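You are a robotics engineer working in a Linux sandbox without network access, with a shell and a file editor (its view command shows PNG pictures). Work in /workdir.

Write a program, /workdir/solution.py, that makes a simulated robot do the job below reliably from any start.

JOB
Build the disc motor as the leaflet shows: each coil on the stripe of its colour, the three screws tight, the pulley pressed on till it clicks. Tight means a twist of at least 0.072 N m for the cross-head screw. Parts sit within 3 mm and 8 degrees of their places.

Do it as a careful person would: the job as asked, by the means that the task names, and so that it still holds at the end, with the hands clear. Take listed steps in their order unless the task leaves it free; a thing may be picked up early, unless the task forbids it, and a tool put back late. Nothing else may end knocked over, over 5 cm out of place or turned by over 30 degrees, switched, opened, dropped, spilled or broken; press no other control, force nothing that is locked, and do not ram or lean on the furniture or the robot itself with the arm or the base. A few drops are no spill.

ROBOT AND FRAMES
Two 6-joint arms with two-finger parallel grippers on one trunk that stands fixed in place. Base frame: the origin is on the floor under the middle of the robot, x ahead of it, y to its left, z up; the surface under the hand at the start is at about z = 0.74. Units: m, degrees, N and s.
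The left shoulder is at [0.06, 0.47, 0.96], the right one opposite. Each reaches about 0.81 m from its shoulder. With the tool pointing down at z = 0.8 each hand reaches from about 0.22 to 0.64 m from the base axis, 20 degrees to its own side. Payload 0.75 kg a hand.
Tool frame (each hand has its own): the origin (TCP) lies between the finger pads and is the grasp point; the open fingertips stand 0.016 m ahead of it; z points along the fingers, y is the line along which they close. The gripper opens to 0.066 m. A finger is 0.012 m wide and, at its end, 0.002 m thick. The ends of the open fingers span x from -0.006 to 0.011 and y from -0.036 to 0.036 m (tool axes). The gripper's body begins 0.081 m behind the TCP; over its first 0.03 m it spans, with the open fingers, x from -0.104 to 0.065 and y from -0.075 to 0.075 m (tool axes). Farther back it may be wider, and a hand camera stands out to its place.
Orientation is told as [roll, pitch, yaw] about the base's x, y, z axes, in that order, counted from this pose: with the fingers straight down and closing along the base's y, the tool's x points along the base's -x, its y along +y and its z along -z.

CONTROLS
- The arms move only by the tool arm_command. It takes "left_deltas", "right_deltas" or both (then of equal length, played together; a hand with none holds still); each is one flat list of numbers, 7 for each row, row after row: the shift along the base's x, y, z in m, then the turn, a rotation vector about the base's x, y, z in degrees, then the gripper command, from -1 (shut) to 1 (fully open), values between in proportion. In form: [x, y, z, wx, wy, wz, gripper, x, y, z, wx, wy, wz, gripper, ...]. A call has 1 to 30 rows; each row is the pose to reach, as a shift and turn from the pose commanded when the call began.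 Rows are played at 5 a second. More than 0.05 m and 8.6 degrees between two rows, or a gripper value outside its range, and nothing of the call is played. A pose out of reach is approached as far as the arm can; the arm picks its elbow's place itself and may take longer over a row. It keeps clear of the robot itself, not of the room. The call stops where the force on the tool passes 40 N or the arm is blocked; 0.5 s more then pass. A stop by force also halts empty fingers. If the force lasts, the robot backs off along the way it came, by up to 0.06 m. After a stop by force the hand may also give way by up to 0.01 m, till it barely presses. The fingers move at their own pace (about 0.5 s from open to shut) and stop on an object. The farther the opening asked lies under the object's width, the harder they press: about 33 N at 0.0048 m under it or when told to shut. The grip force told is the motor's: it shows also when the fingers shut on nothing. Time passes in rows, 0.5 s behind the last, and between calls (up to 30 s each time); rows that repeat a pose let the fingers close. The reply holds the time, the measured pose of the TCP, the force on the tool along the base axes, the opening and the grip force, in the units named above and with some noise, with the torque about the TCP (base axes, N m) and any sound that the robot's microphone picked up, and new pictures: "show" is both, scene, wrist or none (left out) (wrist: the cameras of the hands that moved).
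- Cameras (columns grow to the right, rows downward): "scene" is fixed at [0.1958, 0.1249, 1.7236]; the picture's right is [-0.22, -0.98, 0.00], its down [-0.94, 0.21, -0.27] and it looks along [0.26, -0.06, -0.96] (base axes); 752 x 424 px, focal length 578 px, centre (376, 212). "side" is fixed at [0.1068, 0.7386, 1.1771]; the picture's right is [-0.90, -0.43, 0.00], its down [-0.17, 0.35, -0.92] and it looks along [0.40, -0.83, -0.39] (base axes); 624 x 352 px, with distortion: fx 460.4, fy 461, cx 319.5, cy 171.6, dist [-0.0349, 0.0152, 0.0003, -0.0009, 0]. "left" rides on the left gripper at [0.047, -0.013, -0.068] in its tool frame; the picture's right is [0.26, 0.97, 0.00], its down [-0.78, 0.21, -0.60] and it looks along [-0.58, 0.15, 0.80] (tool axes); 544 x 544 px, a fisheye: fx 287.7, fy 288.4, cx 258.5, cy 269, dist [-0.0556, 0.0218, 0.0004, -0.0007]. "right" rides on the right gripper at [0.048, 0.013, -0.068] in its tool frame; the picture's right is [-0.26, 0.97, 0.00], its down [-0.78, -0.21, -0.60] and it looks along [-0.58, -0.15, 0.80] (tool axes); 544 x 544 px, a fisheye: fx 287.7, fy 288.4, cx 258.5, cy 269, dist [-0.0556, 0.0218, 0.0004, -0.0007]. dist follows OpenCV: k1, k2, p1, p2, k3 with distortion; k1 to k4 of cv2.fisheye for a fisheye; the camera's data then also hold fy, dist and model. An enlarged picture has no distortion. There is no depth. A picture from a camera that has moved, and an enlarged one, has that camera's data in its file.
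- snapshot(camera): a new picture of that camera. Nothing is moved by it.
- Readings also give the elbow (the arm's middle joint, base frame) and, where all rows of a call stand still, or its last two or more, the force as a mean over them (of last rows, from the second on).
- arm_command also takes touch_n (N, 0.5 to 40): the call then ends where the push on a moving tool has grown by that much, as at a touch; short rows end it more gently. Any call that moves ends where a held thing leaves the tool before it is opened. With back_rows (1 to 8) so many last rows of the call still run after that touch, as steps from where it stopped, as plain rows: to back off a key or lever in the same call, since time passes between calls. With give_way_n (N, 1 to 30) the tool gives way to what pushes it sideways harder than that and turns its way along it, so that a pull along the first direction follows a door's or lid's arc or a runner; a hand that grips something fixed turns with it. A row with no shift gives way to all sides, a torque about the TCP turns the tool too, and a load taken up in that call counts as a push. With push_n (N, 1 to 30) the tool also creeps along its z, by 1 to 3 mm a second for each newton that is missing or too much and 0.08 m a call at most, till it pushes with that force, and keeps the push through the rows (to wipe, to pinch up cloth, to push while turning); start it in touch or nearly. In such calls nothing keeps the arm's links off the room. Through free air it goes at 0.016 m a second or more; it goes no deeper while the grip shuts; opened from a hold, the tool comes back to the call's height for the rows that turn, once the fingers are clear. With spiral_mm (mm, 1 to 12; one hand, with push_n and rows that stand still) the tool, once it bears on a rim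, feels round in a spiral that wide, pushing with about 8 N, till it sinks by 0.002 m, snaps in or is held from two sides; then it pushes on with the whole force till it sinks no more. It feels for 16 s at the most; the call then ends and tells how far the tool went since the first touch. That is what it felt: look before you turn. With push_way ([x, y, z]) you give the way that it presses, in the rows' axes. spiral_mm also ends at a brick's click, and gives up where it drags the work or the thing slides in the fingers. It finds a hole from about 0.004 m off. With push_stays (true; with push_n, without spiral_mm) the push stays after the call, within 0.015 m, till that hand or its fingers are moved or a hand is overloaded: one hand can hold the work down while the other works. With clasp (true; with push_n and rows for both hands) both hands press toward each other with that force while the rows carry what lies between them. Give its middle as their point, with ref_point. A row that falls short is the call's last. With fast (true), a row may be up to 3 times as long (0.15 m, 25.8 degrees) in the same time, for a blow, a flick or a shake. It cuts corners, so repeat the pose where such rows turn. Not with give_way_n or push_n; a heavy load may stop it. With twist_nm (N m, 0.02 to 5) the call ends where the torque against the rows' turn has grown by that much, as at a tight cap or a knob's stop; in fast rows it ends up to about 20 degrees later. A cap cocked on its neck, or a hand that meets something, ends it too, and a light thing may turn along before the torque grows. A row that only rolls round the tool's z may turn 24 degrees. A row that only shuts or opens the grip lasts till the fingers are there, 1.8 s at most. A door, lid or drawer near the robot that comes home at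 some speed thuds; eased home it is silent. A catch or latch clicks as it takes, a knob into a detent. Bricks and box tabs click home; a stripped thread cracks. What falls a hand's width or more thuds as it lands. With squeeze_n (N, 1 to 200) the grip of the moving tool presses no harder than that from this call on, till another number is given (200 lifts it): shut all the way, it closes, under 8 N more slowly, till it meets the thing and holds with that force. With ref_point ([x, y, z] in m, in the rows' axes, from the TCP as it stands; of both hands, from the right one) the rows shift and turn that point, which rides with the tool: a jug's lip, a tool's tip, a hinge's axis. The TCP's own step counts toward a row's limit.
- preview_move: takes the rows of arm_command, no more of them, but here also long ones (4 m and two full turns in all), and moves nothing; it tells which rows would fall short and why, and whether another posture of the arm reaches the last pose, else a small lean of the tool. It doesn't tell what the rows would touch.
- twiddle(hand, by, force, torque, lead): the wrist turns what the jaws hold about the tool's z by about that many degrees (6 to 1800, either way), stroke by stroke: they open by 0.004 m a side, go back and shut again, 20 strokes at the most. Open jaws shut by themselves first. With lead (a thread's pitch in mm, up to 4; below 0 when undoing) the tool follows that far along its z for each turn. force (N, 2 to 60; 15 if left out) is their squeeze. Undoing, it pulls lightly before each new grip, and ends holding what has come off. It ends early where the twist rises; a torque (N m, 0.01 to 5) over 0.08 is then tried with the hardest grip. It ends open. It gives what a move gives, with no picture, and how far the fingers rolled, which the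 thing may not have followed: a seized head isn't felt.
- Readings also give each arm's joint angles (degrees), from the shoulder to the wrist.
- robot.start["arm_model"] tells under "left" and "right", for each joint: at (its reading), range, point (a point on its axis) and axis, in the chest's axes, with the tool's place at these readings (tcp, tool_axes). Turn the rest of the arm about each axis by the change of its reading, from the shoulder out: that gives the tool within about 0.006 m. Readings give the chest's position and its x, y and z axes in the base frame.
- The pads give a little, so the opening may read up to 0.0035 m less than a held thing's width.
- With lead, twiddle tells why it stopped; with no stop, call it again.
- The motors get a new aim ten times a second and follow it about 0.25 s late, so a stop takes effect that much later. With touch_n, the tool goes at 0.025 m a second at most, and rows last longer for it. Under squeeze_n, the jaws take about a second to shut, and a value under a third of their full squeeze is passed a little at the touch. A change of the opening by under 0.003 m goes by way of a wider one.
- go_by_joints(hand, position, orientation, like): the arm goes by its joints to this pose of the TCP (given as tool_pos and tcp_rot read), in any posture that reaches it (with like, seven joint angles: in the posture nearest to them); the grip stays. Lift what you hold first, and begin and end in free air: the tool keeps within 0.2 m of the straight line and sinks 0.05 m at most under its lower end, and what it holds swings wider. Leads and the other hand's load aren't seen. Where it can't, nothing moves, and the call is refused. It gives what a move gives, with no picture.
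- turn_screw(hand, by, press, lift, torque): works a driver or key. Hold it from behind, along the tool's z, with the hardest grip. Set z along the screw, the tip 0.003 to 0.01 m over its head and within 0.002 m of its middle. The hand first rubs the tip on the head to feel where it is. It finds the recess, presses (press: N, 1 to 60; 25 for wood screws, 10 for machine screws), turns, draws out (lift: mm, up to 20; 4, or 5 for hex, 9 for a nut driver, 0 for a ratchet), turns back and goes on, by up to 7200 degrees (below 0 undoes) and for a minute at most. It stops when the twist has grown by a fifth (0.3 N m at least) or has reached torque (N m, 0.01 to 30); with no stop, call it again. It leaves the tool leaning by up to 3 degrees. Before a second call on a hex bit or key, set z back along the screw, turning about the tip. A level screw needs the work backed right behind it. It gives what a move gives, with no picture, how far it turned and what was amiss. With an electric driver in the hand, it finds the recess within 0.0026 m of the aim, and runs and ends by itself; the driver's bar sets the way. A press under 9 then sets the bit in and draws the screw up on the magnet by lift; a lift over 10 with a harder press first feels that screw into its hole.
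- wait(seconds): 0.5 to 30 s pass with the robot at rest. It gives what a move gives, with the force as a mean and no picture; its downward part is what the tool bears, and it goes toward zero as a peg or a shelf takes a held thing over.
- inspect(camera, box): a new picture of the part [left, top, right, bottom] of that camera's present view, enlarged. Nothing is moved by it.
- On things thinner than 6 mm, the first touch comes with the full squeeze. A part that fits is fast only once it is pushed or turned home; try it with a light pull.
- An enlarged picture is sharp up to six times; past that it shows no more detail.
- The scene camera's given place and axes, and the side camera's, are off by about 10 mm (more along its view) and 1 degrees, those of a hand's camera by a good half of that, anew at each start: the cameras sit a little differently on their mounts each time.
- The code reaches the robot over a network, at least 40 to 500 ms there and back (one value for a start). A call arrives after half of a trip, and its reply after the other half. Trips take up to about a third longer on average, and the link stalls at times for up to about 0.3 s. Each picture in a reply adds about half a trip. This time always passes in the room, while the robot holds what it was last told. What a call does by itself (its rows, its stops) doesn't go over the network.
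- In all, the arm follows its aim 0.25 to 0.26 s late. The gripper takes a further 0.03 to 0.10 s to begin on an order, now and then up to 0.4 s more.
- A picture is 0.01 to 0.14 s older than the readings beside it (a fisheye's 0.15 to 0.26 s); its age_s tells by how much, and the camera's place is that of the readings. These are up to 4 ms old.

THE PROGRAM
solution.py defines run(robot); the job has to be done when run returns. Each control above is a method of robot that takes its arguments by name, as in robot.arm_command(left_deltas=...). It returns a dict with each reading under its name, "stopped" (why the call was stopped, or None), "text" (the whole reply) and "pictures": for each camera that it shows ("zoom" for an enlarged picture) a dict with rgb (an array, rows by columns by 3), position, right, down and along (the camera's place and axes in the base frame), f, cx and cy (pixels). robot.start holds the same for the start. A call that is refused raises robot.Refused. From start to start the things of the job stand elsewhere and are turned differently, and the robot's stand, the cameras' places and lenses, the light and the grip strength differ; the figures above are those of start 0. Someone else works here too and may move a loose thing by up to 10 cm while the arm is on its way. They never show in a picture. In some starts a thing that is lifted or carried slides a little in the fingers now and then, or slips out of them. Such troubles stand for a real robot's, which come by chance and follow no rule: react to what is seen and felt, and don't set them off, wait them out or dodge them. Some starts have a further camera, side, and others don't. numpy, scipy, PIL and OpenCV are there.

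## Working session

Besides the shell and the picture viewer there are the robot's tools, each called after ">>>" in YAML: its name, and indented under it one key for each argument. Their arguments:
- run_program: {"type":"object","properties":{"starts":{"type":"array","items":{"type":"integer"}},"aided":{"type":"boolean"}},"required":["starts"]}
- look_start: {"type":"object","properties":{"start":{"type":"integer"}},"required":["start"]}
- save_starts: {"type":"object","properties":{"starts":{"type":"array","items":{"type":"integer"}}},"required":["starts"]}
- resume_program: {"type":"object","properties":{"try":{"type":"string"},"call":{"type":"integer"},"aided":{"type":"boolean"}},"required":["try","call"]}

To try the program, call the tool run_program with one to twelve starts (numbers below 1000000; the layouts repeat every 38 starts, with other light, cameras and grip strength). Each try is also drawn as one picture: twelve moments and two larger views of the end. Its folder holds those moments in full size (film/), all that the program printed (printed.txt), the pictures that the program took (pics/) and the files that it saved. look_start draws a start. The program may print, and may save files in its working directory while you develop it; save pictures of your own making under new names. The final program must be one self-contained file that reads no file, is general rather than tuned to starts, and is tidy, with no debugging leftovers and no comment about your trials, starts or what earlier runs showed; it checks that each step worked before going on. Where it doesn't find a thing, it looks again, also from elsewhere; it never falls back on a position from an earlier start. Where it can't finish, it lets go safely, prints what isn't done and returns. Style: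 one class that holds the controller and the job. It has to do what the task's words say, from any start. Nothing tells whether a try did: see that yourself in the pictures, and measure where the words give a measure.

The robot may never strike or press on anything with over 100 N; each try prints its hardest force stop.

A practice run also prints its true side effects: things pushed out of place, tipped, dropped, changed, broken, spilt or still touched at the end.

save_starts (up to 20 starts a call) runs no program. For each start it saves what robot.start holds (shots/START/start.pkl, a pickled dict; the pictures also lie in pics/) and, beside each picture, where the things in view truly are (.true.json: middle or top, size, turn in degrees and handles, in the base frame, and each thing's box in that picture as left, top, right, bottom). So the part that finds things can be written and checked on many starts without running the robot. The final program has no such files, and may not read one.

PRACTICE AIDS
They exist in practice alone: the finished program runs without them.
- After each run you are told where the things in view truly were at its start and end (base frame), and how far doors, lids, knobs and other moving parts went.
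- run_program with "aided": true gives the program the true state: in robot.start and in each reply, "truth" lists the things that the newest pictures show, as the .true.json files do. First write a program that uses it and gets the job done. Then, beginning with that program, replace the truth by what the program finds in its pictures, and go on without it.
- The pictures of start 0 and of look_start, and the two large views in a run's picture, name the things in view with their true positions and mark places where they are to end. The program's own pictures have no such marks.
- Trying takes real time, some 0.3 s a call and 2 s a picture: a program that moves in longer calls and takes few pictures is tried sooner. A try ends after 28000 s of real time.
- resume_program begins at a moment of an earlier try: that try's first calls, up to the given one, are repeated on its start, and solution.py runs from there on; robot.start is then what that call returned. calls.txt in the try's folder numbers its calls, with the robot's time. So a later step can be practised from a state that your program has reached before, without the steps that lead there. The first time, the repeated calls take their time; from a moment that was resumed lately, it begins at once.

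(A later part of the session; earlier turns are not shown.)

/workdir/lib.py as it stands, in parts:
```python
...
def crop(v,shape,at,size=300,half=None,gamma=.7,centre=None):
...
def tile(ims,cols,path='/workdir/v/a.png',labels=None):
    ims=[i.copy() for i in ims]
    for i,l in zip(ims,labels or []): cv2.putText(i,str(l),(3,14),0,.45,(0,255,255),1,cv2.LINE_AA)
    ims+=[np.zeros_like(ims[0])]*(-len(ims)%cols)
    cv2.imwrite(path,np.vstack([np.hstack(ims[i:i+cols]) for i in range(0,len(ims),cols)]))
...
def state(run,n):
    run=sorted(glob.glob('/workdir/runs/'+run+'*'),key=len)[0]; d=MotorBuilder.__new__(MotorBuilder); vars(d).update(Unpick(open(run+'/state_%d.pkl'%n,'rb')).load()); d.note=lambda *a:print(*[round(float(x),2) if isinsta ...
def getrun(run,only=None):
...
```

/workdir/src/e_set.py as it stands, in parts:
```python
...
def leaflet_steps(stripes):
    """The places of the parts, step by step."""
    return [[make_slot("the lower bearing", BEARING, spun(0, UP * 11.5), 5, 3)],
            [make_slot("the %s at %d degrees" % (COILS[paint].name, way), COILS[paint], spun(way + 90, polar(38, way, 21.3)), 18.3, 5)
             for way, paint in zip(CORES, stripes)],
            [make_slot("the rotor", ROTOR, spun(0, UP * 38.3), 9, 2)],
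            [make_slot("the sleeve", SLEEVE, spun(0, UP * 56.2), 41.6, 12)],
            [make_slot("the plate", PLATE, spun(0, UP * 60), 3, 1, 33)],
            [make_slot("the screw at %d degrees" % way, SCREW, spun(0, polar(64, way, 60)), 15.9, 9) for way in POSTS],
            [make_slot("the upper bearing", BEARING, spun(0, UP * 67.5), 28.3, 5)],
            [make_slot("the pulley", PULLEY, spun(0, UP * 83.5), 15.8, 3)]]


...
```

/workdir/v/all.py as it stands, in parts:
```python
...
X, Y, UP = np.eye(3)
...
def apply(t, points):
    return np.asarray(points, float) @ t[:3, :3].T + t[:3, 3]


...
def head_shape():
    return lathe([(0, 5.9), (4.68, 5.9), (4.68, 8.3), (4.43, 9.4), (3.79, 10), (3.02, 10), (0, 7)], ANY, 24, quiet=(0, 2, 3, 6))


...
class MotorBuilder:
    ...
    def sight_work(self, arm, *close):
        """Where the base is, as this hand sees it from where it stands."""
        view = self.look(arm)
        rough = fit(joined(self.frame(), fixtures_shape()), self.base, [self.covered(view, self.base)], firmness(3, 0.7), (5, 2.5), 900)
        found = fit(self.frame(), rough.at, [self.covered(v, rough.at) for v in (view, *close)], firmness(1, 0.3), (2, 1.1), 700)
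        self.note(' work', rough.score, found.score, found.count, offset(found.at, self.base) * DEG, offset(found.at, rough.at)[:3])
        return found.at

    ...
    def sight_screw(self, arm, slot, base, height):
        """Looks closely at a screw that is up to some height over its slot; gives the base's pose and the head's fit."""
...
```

View /workdir/v/a.png

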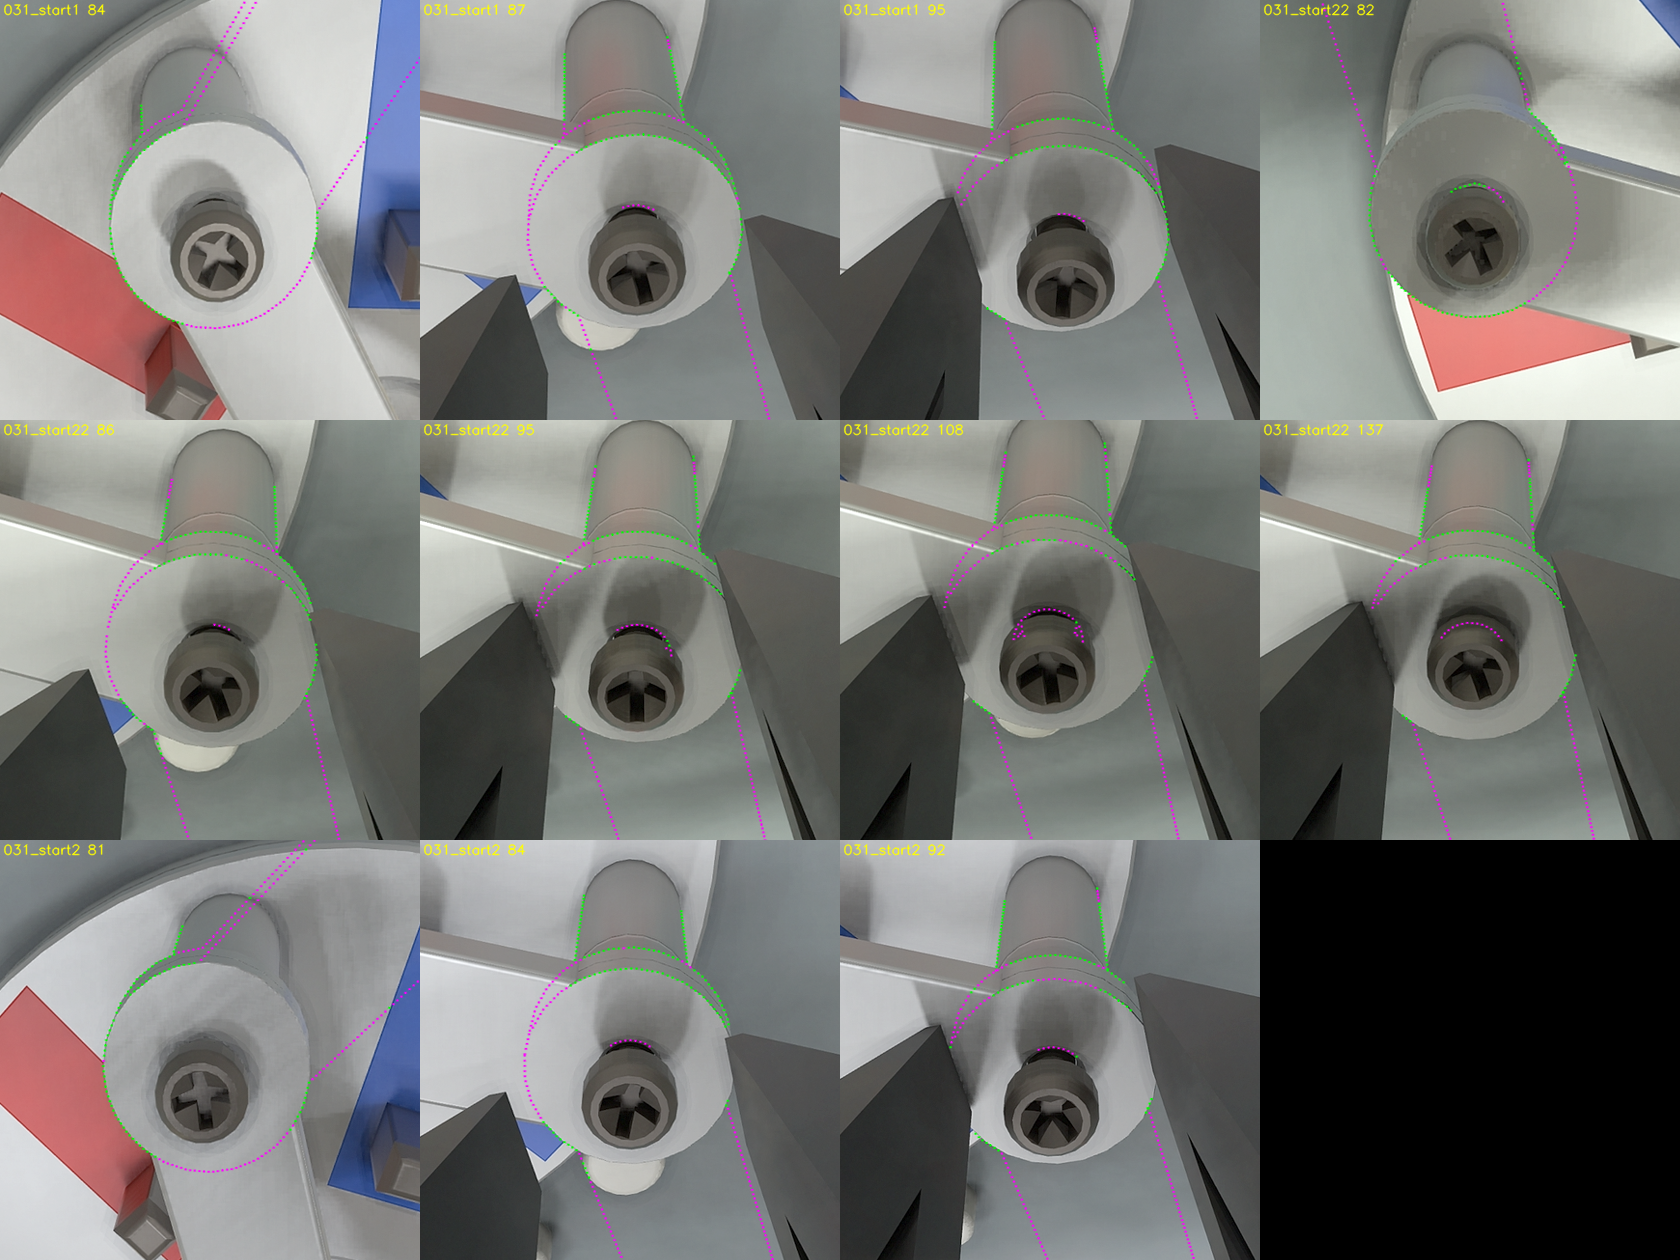

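```bash
cd /workdir && cat ed.py && sed -i 's/SCREW, spun(0, polar(64, way, 60)), 15.9, 9)/SCREW, spun(way, polar(64, way, 60)), 15.9, 9)/' src/e_set.py && cat > v/q3.py <<'E'
exec(open('/workdir/lib.py').read())
ims=[];lab=[]
def truth_z(R,n):
    z=None
    for m,name,k,rep,aims in R.calls:
        T=[t for t in rep.get('truth',[]) if ('head screw' in t['name'] and t['centre'][2]>0.79)]
        if T and m<=n: z=T[0]
    return z
for r,ns,st in (('031_start1',(84,86,87,95),84),('031_start22',(82,85,86,95,108,137),82),('031_start2',None,None)):
    R=getrun(r,ns)
    if ns is None:
        st=max(int(f.split('_')[-1][:-4]) for f in glob.glob(R.dir+'/state_*')); R.views=[v for v in R.views if v.n>=st][:4]
    d=state(r,st); slot=leaflet_steps(d.stripes)[5][2]; base=d.base
    for v in R.views:
        d.look=lambda *a:v
        if v.why=='sight_work':
            base=d.sight_work(v.arm); continue
        print(r,v.n,truth_z(R,v.n))
        b,found=d.sight_screw(v.arm,slot,base,8)
        ims.append(crop(v,head_shape(),found.at,420,half=v.size[0]*.2,centre=apply(found.at,UP*6))); lab.append('%s %d'%(r,v.n))
tile(ims,4,labels=lab)
E
python3 v/q3.py
```

```text
def sub(path,old,new):
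    path='/workdir/'+path; s=open(path).read(); assert old in s,(path,old); open(path,'w').write(s.replace(old,new))
def between(path,a,b,new):
    path='/workdir/'+path; s=open(path).read(); i=s.index(a); j=s.index(b,i) if b else len(s); open(path,'w').write(s[:i]+new+s[j:])
031_start1 84 {'name': 'cross-head screw', 'centre': [0.448, -0.225, 0.814], 'size': [0.009, 0.009, 0.02], 'yaw': -178.0, 'tilt': 0, 'foot_top_z': [0.804, 0.824]}
 lug 0.68 257 [ 0.11  0.16 -0.37]
 head 0.87 143 [1.61 1.19 0.93] [ 0.11  0.16 -0.37]
 work 0.74 0.73 620 [ 0.   -0.24  0.47  0.07 -0.43 -0.1 ] [ 0.02 -0.01  0.05]
031_start1 87 {'name': 'cross-head screw', 'centre': [0.448, -0.225, 0.814], 'size': [0.009, 0.009, 0.02], 'yaw': -178.0, 'tilt': 0, 'foot_top_z': [0.804, 0.824]}
 lug 0.61 280 [-0.06 -0.15 -0.07]
 head 0.82 140 [2.1  1.03 1.24] [-0.06 -0.39  0.4 ]
031_start1 95 {'name': 'cross-head screw', 'centre': [0.447, -0.226, 0.813], 'size': [0.009, 0.009, 0.02], 'yaw': -114.0, 'tilt': 0, 'foot_top_z': [0.803, 0.823]}
 lug 0.67 262 [-0.74 -0.62 -0.22]
 head 0.79 138 [2.27 1.34 1.15] [-0.74 -0.87  0.25]
031_start22 82 {'name': 'cross-head screw', 'centre': [0.447, -0.275, 0.814], 'size': [0.009, 0.009, 0.02], 'yaw': 13.0, 'tilt': 0, 'foot_top_z': [0.804, 0.824]}
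 lug 0.58 283 [-0.64  0.52 -0.97]
 head 0.41 143 [2.02 0.79 2.1 ] [-0.64  0.52 -0.97]
 work 0.71 0.73 621 [-0.08 -0.3   0.19 -0.13 -0.1  -0.39] [-0.02 -0.03  0.04]
031_start22 86 {'name': 'cross-head screw', 'centre': [0.447, -0.275, 0.814], 'size': [0.009, 0.009, 0.02], 'yaw': 13.0, 'tilt': 0, 'foot_top_z': [0.804, 0.824]}
 lug 0.58 270 [-0.35 -0.15 -0.55]
 head 0.7 141 [2.17 0.94 1.33] [-0.43 -0.45 -0.37]
031_start22 95 {'name': 'cross-head screw', 'centre': [0.447, -0.276, 0.813], 'size': [0.009, 0.009, 0.02], 'yaw': 78.0, 'tilt': 0, 'foot_top_z': [0.803, 0.823]}
 lug 0.68 245 [-0.11 -0.83 -0.46]
 head 0.72 139 [1.94 1.07 1.23] [-0.18 -1.13 -0.27]
031_start22 108 {'name': 'cross-head screw', 'centre': [0.449, -0.275, 0.812], 'size': [0.009, 0.009, 0.02], 'yaw': -2.0, 'tilt': 0, 'foot_top_z': [0.802, 0.822]}
 lug 0.57 233 [ 1.72 -0.39 -0.54]
 head 0.71 139 [1.03 1.18 1.21] [ 1.64 -0.68 -0.35]
031_start22 137 {'name': 'cross-head screw', 'centre': [0.448, -0.276, 0.81], 'size': [0.009, 0.009, 0.02], 'yaw': 104.0, 'tilt': 0, 'foot_top_z': [0.8, 0.82]}
 lug 0.64 249 [ 0.33 -0.31 -0.31]
 head 0.71 140 [-1.42  0.96  1.1 ] [ 0.25 -0.61 -0.13]
031_start2 81 {'name': 'cross-head screw', 'centre': [0.448, -0.225, 0.814], 'size': [0.009, 0.009, 0.02], 'yaw': -33.0, 'tilt': 0, 'foot_top_z': [0.804, 0.824]}
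 lug 0.71 243 [ 0.45  0.36 -0.37]
 head 0.66 143 [2.2  0.64 1.75] [ 0.45  0.36 -0.37]
 work 0.75 0.75 618 [-0.57  0.74 -0.03 -0.45 -0.09 -0.03] [ 0.01 -0.    0.01]
031_start2 84 {'name': 'cross-head screw', 'centre': [0.448, -0.225, 0.814], 'size': [0.009, 0.009, 0.02], 'yaw': -33.0, 'tilt': 0, 'foot_top_z': [0.804, 0.824]}
 lug 0.54 271 [-0.02  0.04 -0.7 ]
 head 0.87 141 [2.8  0.81 1.1 ] [-0.59  0.78 -0.73]
031_start2 92 {'name': 'cross-head screw', 'centre': [0.447, -0.225, 0.813], 'size': [0.009, 0.009, 0.02], 'yaw': 31.0, 'tilt': 0, 'foot_top_z': [0.803, 0.823]}
 lug 0.67 241 [-0.32 -0.15 -0.51]
 head 0.85 139 [2.35 1.08 1.48] [-0.89  0.6  -0.55]
```

View /workdir/v/a.png

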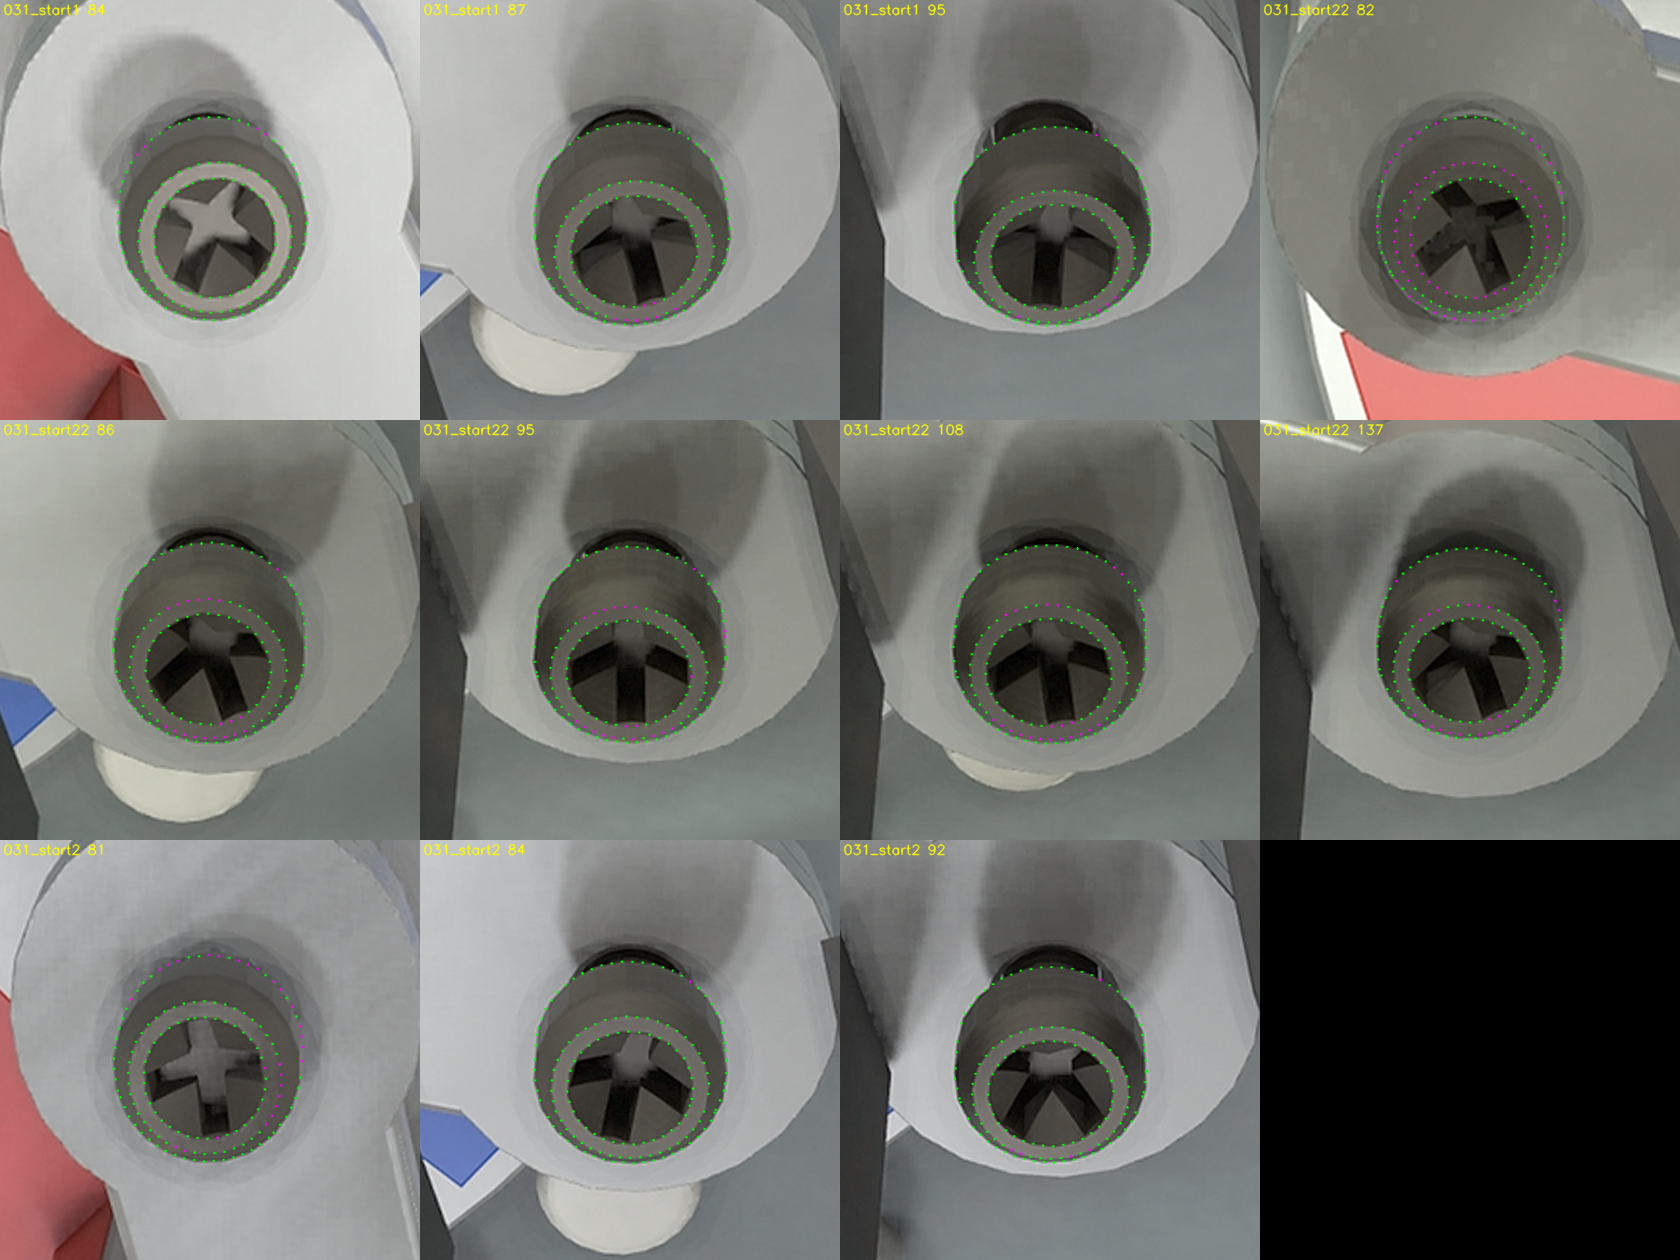

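```bash
cd /workdir && for s in 0; do echo == $s; grep -vE "settle|  lug|at head" runs/031_start$s/notes.txt | cut -c1-330 | sed -n '30,400p' | grep -vE " head 0| stroke " | head -150; done
```

```text
== 0
37 t74 base right 0.79 440 [ 0.01 -0.32 -1.79 -0.16 -0.24  0.02]
37 t74 base right 0.77 202 [-0.55 -0.72 -0.15 -0.26  0.07 -0.07]
37 t74 base right 0.77 127 [-1.03 -2.31  2.14 -0.25 -0.19 -0.4 ]
37 t74 base right 0.76 247 [0.06 0.84 1.75 0.83 2.3  0.83]
37 t74 found screwdriver [-115. -235.   48.] [-0.  0.  1.]
37 t74 found rotor [-105.  272.   32.] [ 0. -0.  1.]
37 t74 found plate [  25. -190.   14.] [0. 0. 1.]
37 t74 found bearing [-126.  115.   11.] [-0.  0.  1.]
37 t74 found bearing [-65. 115.  12.] [-0.  0.  1.]
37 t74 found pulley [ 27. 116.   9.] [-0.  0.  1.]
37 t74 found red coil [120. 104.   7.] [0.44 0.   0.9 ]
37 t74 found red coil [ 70. 382.   1.] [-0.  0.  1.]
37 t74 found yellow coil [ 12. 214.  10.] [0. 0. 1.]
37 t74 found yellow coil [119. -37.   6.] [0.46 0.01 0.89]
37 t74 found blue coil [ -88. -152.    9.] [0. 0. 1.]
37 t74 found blue coil [-170.  143.   11.] [ 0. -0.  1.]
37 t74 found sleeve [ 26. 299.   1.] [-0.04  1.    0.  ]
37 t74 found screw [ -64. -255.   10.] [-0.  0.  1.]
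37 t74 found screw [-188. -175.    0.] [-0.  0.  1.]
37 t74 found screw [-160. -142.   10.] [ 0. -0.  1.]
37 t74 CHECKPOINT 
37 t74 PLAN plate right 0.08 [  25. -190.   14.] tilt 0 w 15.8 [ 21. -44.  86.   6.  43. -41.] [ 42. -36.  59.   3.  61. -18.] the plate
39 t96 examine 2 plate right 0.71 188 [ 0.04 -0.2   0.71] [0. 0. 1.]
42 t101  at grip [0.54 0.37 0.33] [ 0.29 -0.22 -0.39]
43 t102  gap 15.1 15.8 33.2
44 t104  gap 15.1 15.8
45 t104  hold 0.56 187 [-0.56  0.4  -0.63 -0.37 -1.17 -0.84]
47 t108  hold 0.56 185 [-0.01  0.07 -0.16  0.59 -0.1  -0.18]
48 t108  work 0.75 0.75 650 [-0.    0.37  0.87  0.02 -0.19  0.02] [0.05 0.23 0.58]
50 t111  over True [0.8  1.31 4.93] [ 0.06 -0.31 -0.06]
51 t112    dip [-0.4   0.15 -1.26] [-3.1 -2.6 -0.6]
52 t114    dip [ 0.01  0.41 -2.16] [ 0.3 -0.1  0.7]
57 t119  slot 0.65 371 [-0.22  0.18  0.29] [0.   0.14 0.71]
57 t119  slot 0.66 367 [-0.36  0.28  0.55] [0.   0.14 0.71]
57 t119 CHECKPOINT 
57 t119 PLAN screw right 1.99 [-160. -142.   10.] tilt 0 w 9.2 [ 56. -53. 106. -28.  43. 122.] [ 39. -30.  46.   4.  52.  -6.] the screw at 0 degrees
59 t126 examine 2 screw right 0.71 167 [ 0.72 -0.56 -1.41] [ 0. -0.  1.]
60 t129  at grip [-0.19  1.01  0.56] [ 0.17 -0.05  0.12]
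61 t130  gap 7.5 9.2 32.5
62 t132  gap 7.5 9.2
63 t132  hold 0.81 122 [-0.14 -1.03 -0.73  2.84  0.47 -0.76]
65 t139  hold 0.86 125 [0.14 0.18 0.02 0.   0.03 0.42]
66 t139  work 0.71 0.71 848 [ 0.36  0.43  0.59 -0.22  0.16 -0.23] [ 0.09 -0.06  0.07]
69 t143  over True [1.11 0.42 5.38] [ 0.28 -0.12  0.22]
70 t144    dip [ 0.52 -0.65 -3.94] [11.4  9.4 -0.4]
71 t145    low [ 0.64  0.04 11.06] [-5.1 -4.5 -1.9]
72 t147    low [ 0.77 -0.06  8.48] [-2.3 -3.7 -1.1]
73 t147  hold 0.78 95 [ 0.16 -0.03 -0.28 -0.11  0.05  0.3 ]
73 t147  in 8.69 0.69 0.84
78 t153 CHECKPOINT in
78 t153 fan right 32 50 100 8.92
80 t158  work 0.68 0.7 638 [ 0.6  -0.11  0.77  0.19 -0.54 -0.15] [0.05 0.06 0.01]
81 t158 screw 0 4.16 1.99 1.99 0
87 t172 screw 1 3.79 -14.66 -16.65 0
92 t184 screw 2 3.48 -22.34 -7.68 0
96 t194 screw 3 3.22 -28.52 -6.18 0
100 t205 screw 4 2.96 -37.72 -9.2 0
105 t217 screw 5 3.03 40.49 -11.79 0
110 t229 screw 6 2.55 23.11 -17.38 0
115 t241 screw 7 2.29 3.94 -19.17 0
120 t252 screw 8 2.25 -5.51 -9.45 0
125 t264 screw 9 1.87 -15.38 -9.88 0
130 t276 screw 10 1.81 -21.95 -6.57 0
135 t288 screw 11 1.68 -28.77 -6.82 0
140 t300 screw 12 1.27 -37.6 -8.83 0
145 t309 screw 13 1.2 -5.54 32.06 0
150 t318 screw 14 1.13 41.06 -43.41 0
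155 t328 screw 15 0.94 -21.05 27.9 0
160 t338 screw 16 0.81 13.69 34.73 0
165 t347 screw 17 0.75 -33.54 42.77 0
170 t356 screw 18 0.66 -2.8 30.74 0
175 t366 screw 19 0.35 43.4 -43.79 0
180 t375 screw 20 0.36 -14.33 32.27 0
185 t385 screw 21 0.15 -20.69 -6.37 0
190 t394 screw 22 0.41 27.18 -42.13 0
195 t403 screw 23 1.47 -27.36 35.46 0
201 t414 screw 24 -0.85 14.61 41.97 0
207 t425 screw 25 0.22 -35.18 40.21 0
212 t434 screw 26 0.17 -1.19 33.99 0
217 t443 screw 27 -0.23 44.39 -44.42 0
222 t453 screw 28 -0.25 -23.73 21.88 0
227 t462 screw 29 -0.48 13.58 37.31 0
232 t472 screw 30 -0.62 -35.78 40.65 0
237 t481 screw 31 -0.81 -0.57 35.21 0
242 t490 screw 32 -0.81 -20.46 -19.89 0
247 t500 screw 33 -0.6 -7.08 13.39 0
251 t509 screw 34 -0.93 -22.29 -15.21 0
254 t514 STOP/SOUND arm_command stopped in row 10 (right hand): the held thing left the tool; the commanded pose is now the measured one []
257 t518 screw 35 -0.81 -22.32 -0.03 0
262 t528 screw 36 -0.86 -24.14 -1.82 1
267 t537 screw 37 -0.96 -23.64 0.5 2
268 t539 CHECKPOINT down
268 t539 PLAN right 3.46 32.2 [  25.  -52.   91.    8.   74. -167.] [ 35. -34.  44.  16.  57. -37.] 25.0
270 t545 examine 2 screwdriver right 0.77 173 [ 3.27 -0.65 -0.37] [-0.  0.  1.]
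273 t550  at grip [0.52 0.34 0.4 ] [ 0.13 -0.15  0.07]
274 t551  gap 31.0 32.2 32.8
275 t553  gap 31.0 32.2
276 t553  hold 0.71 469 [-0.4  -0.4  -0.53  0.49 -0.57 -0.67]
276 t553 CHECKPOINT held
278 t568  work 0.68 0.71 610 [ 4.78  1.26  1.12 -0.06 -0.22 -0.17] [ 0.14  0.11 -0.16]
279 t568  hold 0.72 477 [ 0.36  0.01  0.54 -2.    0.19 -4.01]
280 t568  cross -19.91 71.05
280 t568 yaw [(69.0, [0.548, -0.069, 0.809]), (162.0, [0.54, -0.07, 0.877])]
286 t576  over True [0.76 0.67 5.66] [-0.53 -0.38  0.45]
287 t577    dip [-0.2   0.16  1.9 ] [-11.9  -8.2  -2.8]
288 t578    dip [0.27 0.79 1.79] [12.2  9.   5.6]
289 t579 pressed [0.39 1.19 4.49] [16.1 11.   5.1]
292 t580 cone 8 -7.85 [0.77 1.37 4.72] [-0.1 -0.9  2.9] [-0.1   0.26  0.07] 30.9 [(69.0, [0.548, -0.069, 0.809]), (160.0, [0.545, -0.067, 0.864])]
294 t582 cone 16 -14.76 [2.67 3.79 4.47] [3.6 3.1 3.6] [-0.06 -0.14  0.18] 31.2 [(63.0, [0.548, -0.069, 0.809]), (174.0, [0.546, -0.064, 0.864])]
296 t584 cone 24 -22.32 [3.85 4.02 4.38] [-1.5 -0.2  1.7] [ 0.15 -0.51  0.24] 30.6 [(56.0, [0.548, -0.069, 0.809]), (169.0, [0.547, -0.064, 0.864])]
298 t585 cone 32 -30.09 [3.67 3.06 4.42] [6.1 3.5 2.2] [-0.15  0.22  0.3 ] 30.6 [(48.0, [0.548, -0.069, 0.809]), (160.0, [0.547, -0.064, 0.864])]
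300 t587 cone 40 -37.88 [3.92 2.26 4.45] [-5.6 -4.9  1.6] [ 0.12 -0.28  0.41] 30.6 [(40.0, [0.548, -0.069, 0.809]), (152.0, [0.548, -0.064, 0.864])]
302 t588 cone 48 -45.43 [4.69 1.83 4.59] [12.2 11.7  6.4] [-0.26  0.36  0.33] 30.6 [(33.0, [0.548, -0.069, 0.809]), (144.0, [0.549, -0.064, 0.864])]
304 t590 cone 56 -53.28 [3.18 0.94 4.5 ] [-0.9 -3.1  1.5] [ 0.23 -0.25  0.56] 30.7 [(27.0, [0.548, -0.069, 0.809]), (133.0, [0.549, -0.064, 0.864])]
307 t593  hold 0.74 470 [ 0.85 -0.34 -0.42 -0.57  2.46 -2.25]
308 t593  cross 24.48 19.19
308 t593 yaw [(26.0, [0.547, -0.071, 0.809]), (129.0, [0.547, -0.066, 0.877])]
310 t596  hold 0.79 470 [-0.06  0.1   0.1  -0.23  0.14 -0.29]
311 t596  cross 24.05 24.71
311 t596 yaw [(26.0, [0.547, -0.071, 0.809]), (116.0, [0.541, -0.067, 0.876])]
316 t603  over True [1.04 1.17 4.59] [-0.13  0.53 -0.01]
317 t604    dip [0.54 0.7  4.1 ] [-14.  -12.7  -1.2]
318 t605    dip [1.78 1.33 4.09] [0.9 0.7 6.4]
319 t606 pressed [2.83 1.79 7.09] [3.5 4.3 7. ]
322 t608 cone 8 -7.76 [5.09 2.64 6.8 ] [9.9 9.  8.5] [-0.33  0.35 -0.13] 30.7 [(26.0, [0.547, -0.071, 0.809]), (113.0, [0.55, -0.065, 0.867])]
324 t609 cone 16 -16.11 [2.69 1.01 6.53] [-12.3 -12.2  -1.4] [ 0.12 -0.25  0.08] 30.7 [(26.0, [0.547, -0.071, 0.809]), (111.0, [0.549, -0.067, 0.866])]
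326 t611 cone 24 -24.03 [3.14 0.05 5.29] [-0.7 -2.   1.8] [-0.08 -0.05  0.04] 30.7 [(26.0, [0.547, -0.071, 0.809]), (112.0, [0.55, -0.067, 0.865])]
328 t612 cone 32 -31.86 [ 3.79 -0.46  5.2 ] [-4.7 -4.9  5.1] [0.02 0.2  0.08] 30.7 [(26.0, [0.547, -0.071, 0.809]), (106.0, [0.55, -0.068, 0.865])]
330 t614 cone 40 -39.69 [ 4.44 -0.74  5.21] [13.6 14.8  7.8] [-0.28  0.43 -0.07] 30.7 [(26.0, [0.547, -0.07, 0.809]), (98.0, [0.551, -0.068, 0.865])]
333 t617  hold 0.81 465 [ 1.74 -0.41 -1.33  0.39  4.23 -1.  ]
334 t617  cross 21.06 -14.96
334 t617 yaw [(26.0, [0.547, -0.07, 0.809]), (101.0, [0.549, -0.067, 0.876])]
339 t633  hold 0.77 479 [-0.98  0.53 -0.19 -1.32 -0.35  0.24]
340 t633  work 0.68 0.68 1159 [ 1.57  0.78  0.44  0.43  0.1  -0.18] [-0.57 -0.41  0.23]
344 t638  over True [1.72 1.34 4.15] [ 0.58  0.04 -0.61]
345 t640    dip [-1.06  0.09 -1.31] [ 0.5 -1.7 -3.7]
346 t641    dip [-1.38 -0.09 -4.11] [-1.7 -2.8  0. ]
347 t642    low [-0.56  0.06 32.95] [ 0.   0.  -3.9]
348 t643    low [ 0.28 -0.32 28.21] [-2.9 -4.4 -1.8]
349 t644    low [ 0.93 -0.57 22.17] [0.1 0.4 0.1]
350 t645    low [-0.02 -0.49 15.85] [-3.9 -2.7  0.7]
351 t647    low [ 0.62 -1.1  12.91] [-12.   -6.4   9.5]
352 t648    low [ 1.28 -0.99 12.29] [-16.5  -8.7  14.6]
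353 t649    low [ 0.62 -1.13 11.69] [-18.  -10.8  17.7]
354 t649  hold 0.62 473 [ 0.08 -0.02 -0.66  0.22 -0.38 -0.24]
354 t649  in 11.98 4.88 6.19
356 t651  hold 0.74 469 [-0.73  0.15  0.57 -0.53 -1.73 -0.14]
357 t651  work 0.7 0.69 790 [ 1.89  0.16  0.47  0.06 -0.09 -0.22] [-0.53 -0.85  0.52]
364 t661  over False [3.42 2.2  6.96] [ 0.15  0.19 -0.62]
365 t662    dip [-0.21 -0.75 -2.2 ] [-2.4 -1.8 -4.1]
```

```bash
cd /workdir && for s in 5 9; do echo == $s; grep -vE "settle|  lug|at head|found|base " runs/031_start$s/notes.txt | cut -c1-250 | grep -vE " head 0| stroke " | sed -n '12,200p' | grep -vE " screw [0-9] | screw 1[0-9] "; done
```

```text
== 5
54 t124    dip [-0.26 -0.38 -3.15] [-8.1 -6.7 -3.3]
59 t130  slot 0.64 357 [-0.5   0.28  0.32] [-0.14 -0.09  0.25]
59 t130  slot 0.65 355 [-0.72  0.42  0.73] [-0.14 -0.09  0.25]
59 t130 CHECKPOINT 
59 t130 PLAN screw right 2.28 [ -68. -152.   10.] tilt 0 w 9.2 [ 37. -39.  80. -28.  60. 123.] [ 34. -30.  49.  -4.  45.   3.] the screw at 0 degrees
61 t139 examine 2 screw right 0.73 163 [ 0.2  -2.49 -1.59] [-0. -0.  1.]
62 t142  at grip [-0.3   0.9   1.18] [ 0.05 -0.08  0.  ]
63 t143  gap 8.0 9.2 25.7
64 t145  gap 8.0 9.2
65 t145  hold 0.81 102 [-1.42 -0.37  0.49 -1.91  0.39  1.34]
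67 t154  hold 0.89 105 [0.26 0.1  0.04 0.14 0.22 0.07]
68 t154  work 0.7 0.7 779 [ 0.22 -0.39  0.3  -0.09  0.11  0.04] [ 0.03 -0.09  0.19]
70 t158  over True [1.31 1.1  4.9 ] [ 0.17 -0.32  0.29]
71 t159    dip [-0.29 -0.19 -1.52] [-7.1 -4.8 -1.1]
72 t160    dip [ 0.14 -0.54 -4.33] [ 4.4  2.9 -0.9]
73 t162    low [ 0.9  -0.    8.47] [12.   7.3 -0.9]
74 t162  hold 0.87 79 [ 0.06  0.01 -0.4   0.14 -0.86  0.05]
74 t162  in 8.81 0.81 0.28
79 t168 CHECKPOINT in
79 t168 fan right 38 50 90 9.62
81 t173  work 0.69 0.7 655 [ 0.07 -0.13  0.93  0.03 -0.23 -0.16] [ 0.02 -0.    0.05]
171 t386 screw 20 0.87 32.38 -43.88 0
176 t395 screw 21 0.88 -21.02 36.59 0
181 t405 screw 22 0.63 17.95 38.98 0
186 t415 screw 23 0.45 -34.36 37.68 0
191 t424 screw 24 0.41 -2.56 31.81 0
196 t434 screw 25 0.27 42.13 44.69 0
201 t443 screw 26 0.19 -12.03 35.84 0
206 t452 screw 27 0.03 34.0 -43.97 0
211 t462 screw 28 0.12 -18.54 37.45 0
216 t471 screw 29 -0.05 20.32 38.86 0
221 t481 screw 30 -0.25 -29.34 40.34 0
226 t490 screw 31 -0.56 6.34 35.68 0
231 t500 screw 32 -0.77 -10.87 -17.2 0
236 t509 screw 33 -0.64 -11.99 -1.12 1
241 t518 screw 34 -0.66 -13.18 -1.2 2
242 t521 CHECKPOINT down
242 t521 PLAN right 5.83 35.5 [ 33. -54.  98. -32.  62. 129.] [ 27. -30.  38.  23.  61. -57.] 30.0
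245 t531 examine 2 screwdriver right 0.78 174 [5.63 1.33 1.42] [ 0. -0.  1.]
246 t534  at grip [-0.33  0.94  0.42] [0.28 0.16 0.03]
247 t536  gap 33.2 35.5 26.0
248 t538  gap 33.2 35.5
249 t538  hold 0.78 517 [-0.71  0.24  0.93 -0.56 -0.42 -0.14]
249 t538 CHECKPOINT held
251 t557  work 0.34 0.44 631 [ 5.12  3.48 -2.31  0.27 -0.8  -0.79] [ 2.71  0.12 -0.32]
252 t557  hold 0.78 514 [ 0.09  0.02 -0.14  0.31 -0.06  0.44]
253 t557  cross -7.14 -13.44
253 t557 yaw [(-101.0, [0.6, -0.119, 0.809]), (69.0, [0.594, -0.117, 0.875])]
260 t568  over False [2.13 1.04 5.33] [-0.34 -0.33  1.17]
261 t569    dip [2.16 1.26 5.25] [-13.6  -6.4  -1.5]
262 t570    dip [2.66 1.23 5.15] [9.2 3.9 7.6]
263 t572 pressed [3.18 1.44 7.94] [8.6 3.  9.7]
266 t573 cone 8 -7.94 [3.91 0.82 4.47] [-11.6  -6.   -1.3] [ 0.28 -0.32 -0.11] 33.2 [(-101.0, [0.6, -0.12, 0.809]), (59.0, [0.607, -0.113, 0.863])]
268 t575 cone 16 -16.12 [4.51 0.64 4.37] [16.3  7.7  6.8] [-0.19  0.41  0.12] 33.2 [(-101.0, [0.6, -0.12, 0.809]), (54.0, [0.608, -0.113, 0.863])]
270 t576 cone 24 -23.87 [4.73 0.65 4.17] [6.2 3.5 2. ] [ 0.03 -0.02  0.  ] 33.2 [(-101.0, [0.6, -0.12, 0.809]), (47.0, [0.608, -0.114, 0.863])]
272 t578 cone 32 -32.0 [4.71 0.21 4.07] [1.6 0.8 0.2] [ 0.31 -0.34 -0.07] 33.2 [(-101.0, [0.6, -0.121, 0.809]), (40.0, [0.608, -0.115, 0.863])]
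274 t580 cone 40 -40.19 [ 4.22 -0.45  4.65] [-1.  -2.4 -0.3] [ 0.13 -0.05  0.  ] 33.2 [(-101.0, [0.599, -0.121, 0.809]), (34.0, [0.608, -0.116, 0.863])]
276 t582 cone 48 -47.99 [ 4.36 -0.71  4.16] [8.4 5.4 3.8] [-0.12  0.17 -0.05] 33.2 [(-101.0, [0.599, -0.121, 0.809]), (26.0, [0.609, -0.116, 0.863])]
278 t583 cone 56 -55.87 [ 3.84 -0.46  4.39] [-6.8 -5.6 -0.9] [ 0.29 -0.5   0.08] 33.2 [(-101.0, [0.599, -0.121, 0.809]), (20.0, [0.609, -0.116, 0.863])]
281 t587  hold 0.78 520 [-0.03  0.04  0.29 -0.43  0.02 -0.57]
282 t587  cross -8.48 -62.64
282 t587 yaw [(-101.0, [0.599, -0.121, 0.809]), (18.0, [0.609, -0.117, 0.878])]
284 t597  hold 0.77 519 [ 0.11 -0.06 -0.26  0.2  -0.1   0.21]
285 t597  cross -7.07 -8.5
285 t597 yaw [(-101.0, [0.599, -0.121, 0.809]), (73.0, [0.595, -0.117, 0.874])]
289 t604  over True [1.37 0.82 5.11] [ 0.03 -0.05  0.45]
290 t605    dip [1.97 1.31 5.03] [-7.4 -3.6  1.6]
291 t606    dip [1.98 3.62 0.97] [20.   9.9  5.7]
292 t607 pressed [2.78 4.   3.97] [-7.2 -3.6  1.9]
295 t609 cone 8 -7.85 [2.75 3.07 4.06] [5.  2.7 2.6] [ 0.01 -0.17 -0.09] 33.3 [(-101.0, [0.599, -0.121, 0.809]), (61.0, [0.604, -0.112, 0.863])]
297 t611 cone 16 -15.83 [2.92 2.88 4.04] [-0.3 -0.2  1.9] [0.12 0.18 0.11] 33.3 [(-101.0, [0.599, -0.121, 0.809]), (53.0, [0.605, -0.112, 0.863])]
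299 t612 cone 24 -24.03 [3.2  2.43 4.03] [7.4 3.2 3.8] [ 0.04 -0.03 -0.02] 33.3 [(-101.0, [0.599, -0.121, 0.809]), (48.0, [0.606, -0.113, 0.863])]
301 t614 cone 32 -31.82 [3.53 2.17 4.03] [8.1 5.4 2.7] [-0.04 -0.14 -0.02] 33.3 [(-101.0, [0.599, -0.121, 0.809]), (40.0, [0.606, -0.114, 0.863])]
303 t616 cone 40 -39.95 [3.59 2.35 4.03] [-1.4 -1.1 -0.5] [ 0.23 -0.17 -0.04] 33.3 [(-101.0, [0.599, -0.121, 0.809]), (35.0, [0.607, -0.114, 0.863])]
305 t618 cone 48 -48.1 [3.74 2.14 4.04] [-1.4 -0.9  1. ] [ 0.24 -0.16 -0.01] 33.3 [(-101.0, [0.599, -0.121, 0.809]), (28.0, [0.607, -0.115, 0.863])]
307 t619 cone 56 -55.82 [3.77 1.91 4.07] [10.2  8.   4.2] [-0.14  0.28 -0.03] 33.3 [(-101.0, [0.599, -0.121, 0.809]), (21.0, [0.608, -0.115, 0.863])]
310 t623  hold 0.79 516 [-0.22  0.17  0.46 -0.18 -0.46 -0.2 ]
311 t623  cross -8.46 -62.7
311 t623 yaw [(-101.0, [0.599, -0.121, 0.809]), (20.0, [0.608, -0.116, 0.878])]
316 t642  hold 0.78 510 [ 0.16  0.02 -0.12  0.1  -0.04  0.16]
317 t642  work 0.54 0.72 128 [ 5.48 -0.54  2.18  0.28 -0.01 -0.38] [ 1.05  0.29 -0.08]
322 t649  over True [ 2.36 -0.03  4.11] [-0.26 -0.62  0.32]
323 t651    dip [ 0.34 -0.84 -1.87] [ 1.6 -0.8  1.5]
324 t652    dip [ 1.3  -0.33 -4.26] [2.1 0.3 0.1]
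325 t653    low [ 1.31 -0.38 32.77] [-2.9  0.2 -1.1]
326 t654    low [ 1.86 -0.78 26.8 ] [ 3.7 -0.5 -1.4]
327 t656    low [ 1.06 -0.61 21.06] [-1.8  0.1 -3.3]
328 t657    low [ 1.31 -0.5  15.21] [-1.   0.4 -0.8]
329 t658    low [ 1.14 -0.55  9.18] [-0.7  1.  -1. ]
330 t658  hold 0.64 508 [-0.11  0.01  0.11 -0.35 -0.1  -0.49]
330 t658  in 9.07 3.68 3.79
== 9
49 t130  over True [0.23 1.2  4.42] [ 0.06 -0.01  0.26]
50 t131    dip [-0.56 -0.05 -2.4 ] [-2.  -2.3 -2. ]
55 t138  slot 0.62 364 [0.02 0.4  0.35] [-0.24  0.5   0.52]
55 t138  slot 0.62 360 [0.1  0.3  0.52] [-0.24  0.5   0.52]
55 t138 CHECKPOINT 
55 t138 PLAN screw left 2.98 [-169.  -29.    8.] tilt 0 w 9.2 [ -73.  -27.   57.   33.   67. -103.] [-42. -29.  48.  -2.  41.  11.] the screw at 0 degrees
58 t150 examine 2 screw left 0.83 163 [ 2.97  2.03 -0.21] [0. 0. 1.]
60 t154  at grip [-0.83 -0.16 -0.47] [-0.28  0.26 -0.  ]
61 t156  gap 7.9 9.2 20.8
62 t158  gap 7.9 9.2
63 t158  hold 0.84 141 [-0.73 -0.13 -0.49  2.77  0.02 -1.65]
65 t166  hold 0.84 142 [ 0.12  0.17 -0.44 -0.32  0.08 -0.13]
66 t166  work 0.68 0.66 769 [0.21 0.01 0.6  0.47 0.09 0.08] [ 0.04 -0.19 -0.47]
70 t173  over True [ 0.74 -0.48  3.67] [ 0.17  0.12 -0.09]
71 t174    dip [ 0.31  0.16 -1.46] [ 3.7 -3.8 -0.3]
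72 t176    dip [ 0.47  0.13 -1.65] [ 10.  -10.    0.5]
72 t176  bias [ 0.4  -0.37 -0.57]
74 t178  hold 0.85 141 [-0.02 -0.01  0.14 -0.26 -0.38 -0.03]
75 t178  work 0.7 0.68 777 [0.23 0.04 0.32 0.29 0.08 0.2 ] [ 0.01 -0.08 -0.17]
79 t184  over True [ 1.34 -0.74  4.48] [ 0.47 -0.82 -0.4 ]
80 t186    dip [ 0.39  0.65 -1.06] [ 1.5 -1.2 -0.2]
81 t187    dip [ 0.13  0.85 -3.58] [ 0.2 -0.3 -1.9]
82 t188    low [ 0.61  0.08 11.02] [ 6.8 -6.4  0.9]
83 t190    low [0.3  0.51 9.8 ] [-9.3  8.7 -1.1]
84 t191    low [0.42 0.48 6.98] [-7.4  5.2 -2.3]
85 t191  hold 0.86 110 [-0.3   0.2   0.02 -0.43 -2.85  0.62]
85 t191  in 7.12 0.76 2.39
90 t198 CHECKPOINT in
90 t198 fan left 38 40 90 10.64
92 t203  work 0.71 0.72 608 [ 0.16  0.47  0.19 -0.33  0.21  0.09] [ 0.   -0.   -0.02]
187 t431 screw 20 0.72 41.91 40.48 0
192 t442 screw 21 0.64 -7.73 40.36 0
197 t452 screw 22 0.53 29.86 37.59 0
202 t462 screw 23 0.39 -20.42 39.71 0
207 t473 screw 24 0.28 15.8 36.22 0
212 t483 screw 25 0.16 -26.31 -42.11 0
217 t494 screw 26 0.1 13.08 39.4 0
222 t504 screw 27 -0.04 -36.77 40.15 0
227 t514 screw 28 -0.14 5.79 42.56 0
232 t525 screw 29 -0.23 -42.81 41.4 0
237 t535 screw 30 -0.23 0.55 43.36 0
242 t545 screw 31 -0.5 39.38 38.83 0
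247 t556 screw 32 -0.54 -8.57 42.05 0
252 t566 screw 33 -0.69 38.49 -42.94 0
257 t577 screw 34 -0.7 38.92 0.43 0
262 t587 screw 35 -0.72 38.68 -0.24 0
267 t598 screw 36 -0.7 38.12 -0.56 1
272 t608 screw 37 -0.69 38.77 0.65 2
273 t611 CHECKPOINT down
273 t611 PLAN left 12.1 35.5 [-62. -12.  24. -27.  33.  42.] [-42. -41.  67. -11.  14.  20.] 50.0
275 t617 examine 2 screwdriver left 0.81 178 [ 0.42 -0.87  0.54] [0. 0. 1.]
280 t626  at grip [-0.67 -0.3   1.41] [-0.11 -0.1  -0.06]
281 t627  gap 33.2 35.5 21.0
282 t630  gap 33.2 35.5
283 t630  hold 0.81 541 [ 0.13  0.15  0.92  0.14  0.67 -0.43]
283 t630 CHECKPOINT held
285 t638  work 0.68 0.71 308 [ 2.95 -2.59 -1.53  0.15 -0.03 -0.94] [ 0.43 -0.24 -0.66]
286 t638  hold 0.76 542 [ 0.08 -0.02  0.22  0.25  0.25  0.12]
287 t638  cross 32.6 -141.33
287 t638 yaw [(-137.0, [0.546, 0.028, 0.809]), (-49.0, [0.546, 0.028, 0.876])]
289 t643  over True [ 0.59 -1.15  3.86] [ 0.26 -0.04  0.19]
290 t644    dip [ 1.14 -1.9   3.37] [ 0.2 -0.1  0.7]
291 t646    dip [ 1.79 -3.16  3.59] [ 5.2 -3.3  2.9]
292 t647 pressed [ 2.02 -3.19  3.78] [-1.7  1.2  0.2]
295 t649 cone 8 -7.72 [ 2.22 -4.91  3.04] [ 2.9 -2.4  0.4] [-0.12  0.02  0.01] 33.2 [(-136.0, [0.546, 0.029, 0.809]), (-60.0, [0.55, 0.021, 0.863])]
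297 t651 cone 16 -16.09 [ 1.94 -4.92  3.34] [ 2.6 -2.8  0.7] [ 0.05 -0.05  0.01] 33.2 [(-136.0, [0.546, 0.029, 0.809]), (-67.0, [0.55, 0.02, 0.863])]
299 t653 cone 24 -24.08 [ 1.31 -5.18  3.08] [ 0.  -1.1  1.3] [-0.27 -0.3   0.23] 33.2 [(-136.0, [0.546, 0.029, 0.809]), (-75.0, [0.549, 0.02, 0.863])]
301 t655 cone 32 -32.31 [ 0.98 -4.77  3.41] [-3.1  0.3  2.2] [-0.05 -0.28  0.23] 33.2 [(-136.0, [0.546, 0.029, 0.809]), (-78.0, [0.548, 0.02, 0.863])]
303 t657 cone 40 -39.93 [ 0.33 -4.44  2.93] [ 3.3 -3.1  1.3] [0.03 0.03 0.01] 33.2 [(-136.0, [0.545, 0.029, 0.809]), (-88.0, [0.547, 0.02, 0.863])]
305 t659 cone 48 -47.97 [ 0.42 -4.75  3.17] [ 5.5 -3.8  1.9] [ 0.05  0.05 -0.07] 33.2 [(-136.0, [0.545, 0.029, 0.809]), (-96.0, [0.547, 0.02, 0.863])]
308 t662  hold 0.77 540 [-0.06  0.1  -0.51 -0.05  0.17  0.03]
309 t662  cross 36.12 164.58
309 t662 yaw [(-136.0, [0.545, 0.029, 0.809]), (-91.0, [0.549, 0.019, 0.878])]
311 t672  hold 0.78 541 [ 0.05 -0.12  0.19  0.07  0.36 -0.09]
312 t672  cross 36.25 -144.13
312 t672 yaw [(-136.0, [0.545, 0.029, 0.809]), (-55.0, [0.544, 0.027, 0.873])]
319 t683  over False [0.33 1.06 3.38] [0.42 0.55 0.51]
320 t684    dip [-0.45  0.57  1.97] [ 1.8 -0.4  1.2]
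321 t686    dip [-0.69  1.24  1.36] [-3.5  3.5 -0.1]
322 t687 pressed [-0.23  0.73  3.36] [-0.8  0.1 -0.4]
325 t689 cone 8 -7.48 [ 1.4  -3.6   3.54] [-0.7 -1.5 -0.2] [-0.31 -0.37  0.29] 33.2 [(-139.0, [0.546, 0.028, 0.809]), (-60.0, [0.548, 0.024, 0.864])]
327 t691 cone 16 -15.33 [ 0.66 -3.77  3.6 ] [ 1.2 -0.7  0.9] [-0.24 -0.13  0.21] 33.2 [(-147.0, [0.546, 0.028, 0.809]), (-68.0, [0.548, 0.023, 0.864])]
329 t693 cone 24 -23.01 [-0.14 -3.68  3.63] [ 2.1 -2.4  1.9] [-0.04  0.03  0.29] 33.2 [(-154.0, [0.546, 0.028, 0.809]), (-80.0, [0.547, 0.023, 0.864])]
331 t695 cone 32 -31.15 [-0.82 -3.77  3.66] [ 1.9 -2.5  2. ] [0.03 0.15 0.02] 33.2 [(-162.0, [0.546, 0.028, 0.809]), (-88.0, [0.546, 0.023, 0.864])]
333 t697 cone 40 -38.79 [-1.34 -3.66  3.51] [-3.5  0.8  1.4] [ 0.05 -0.01  0.51] 33.2 [(-170.0, [0.546, 0.028, 0.809]), (-103.0, [0.546, 0.023, 0.864])]
335 t699 cone 48 -46.78 [-2.12 -4.14  3.54] [-15.9   6.2   0.8] [-0.27 -0.08  0.67] 33.2 [(-177.0, [0.546, 0.028, 0.809]), (-109.0, [0.545, 0.022, 0.864])]
337 t701 cone 56 -54.7 [-2.88 -5.25  3.48] [ 20.  -11.    3.8] [0.15 0.28 0.14] 33.2 [(175.0, [0.546, 0.027, 0.809]), (-116.0, [0.545, 0.021, 0.864])]
340 t704  hold 0.76 547 [ 1.05 -0.08 -1.98 -0.98  3.62 -0.84]
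```

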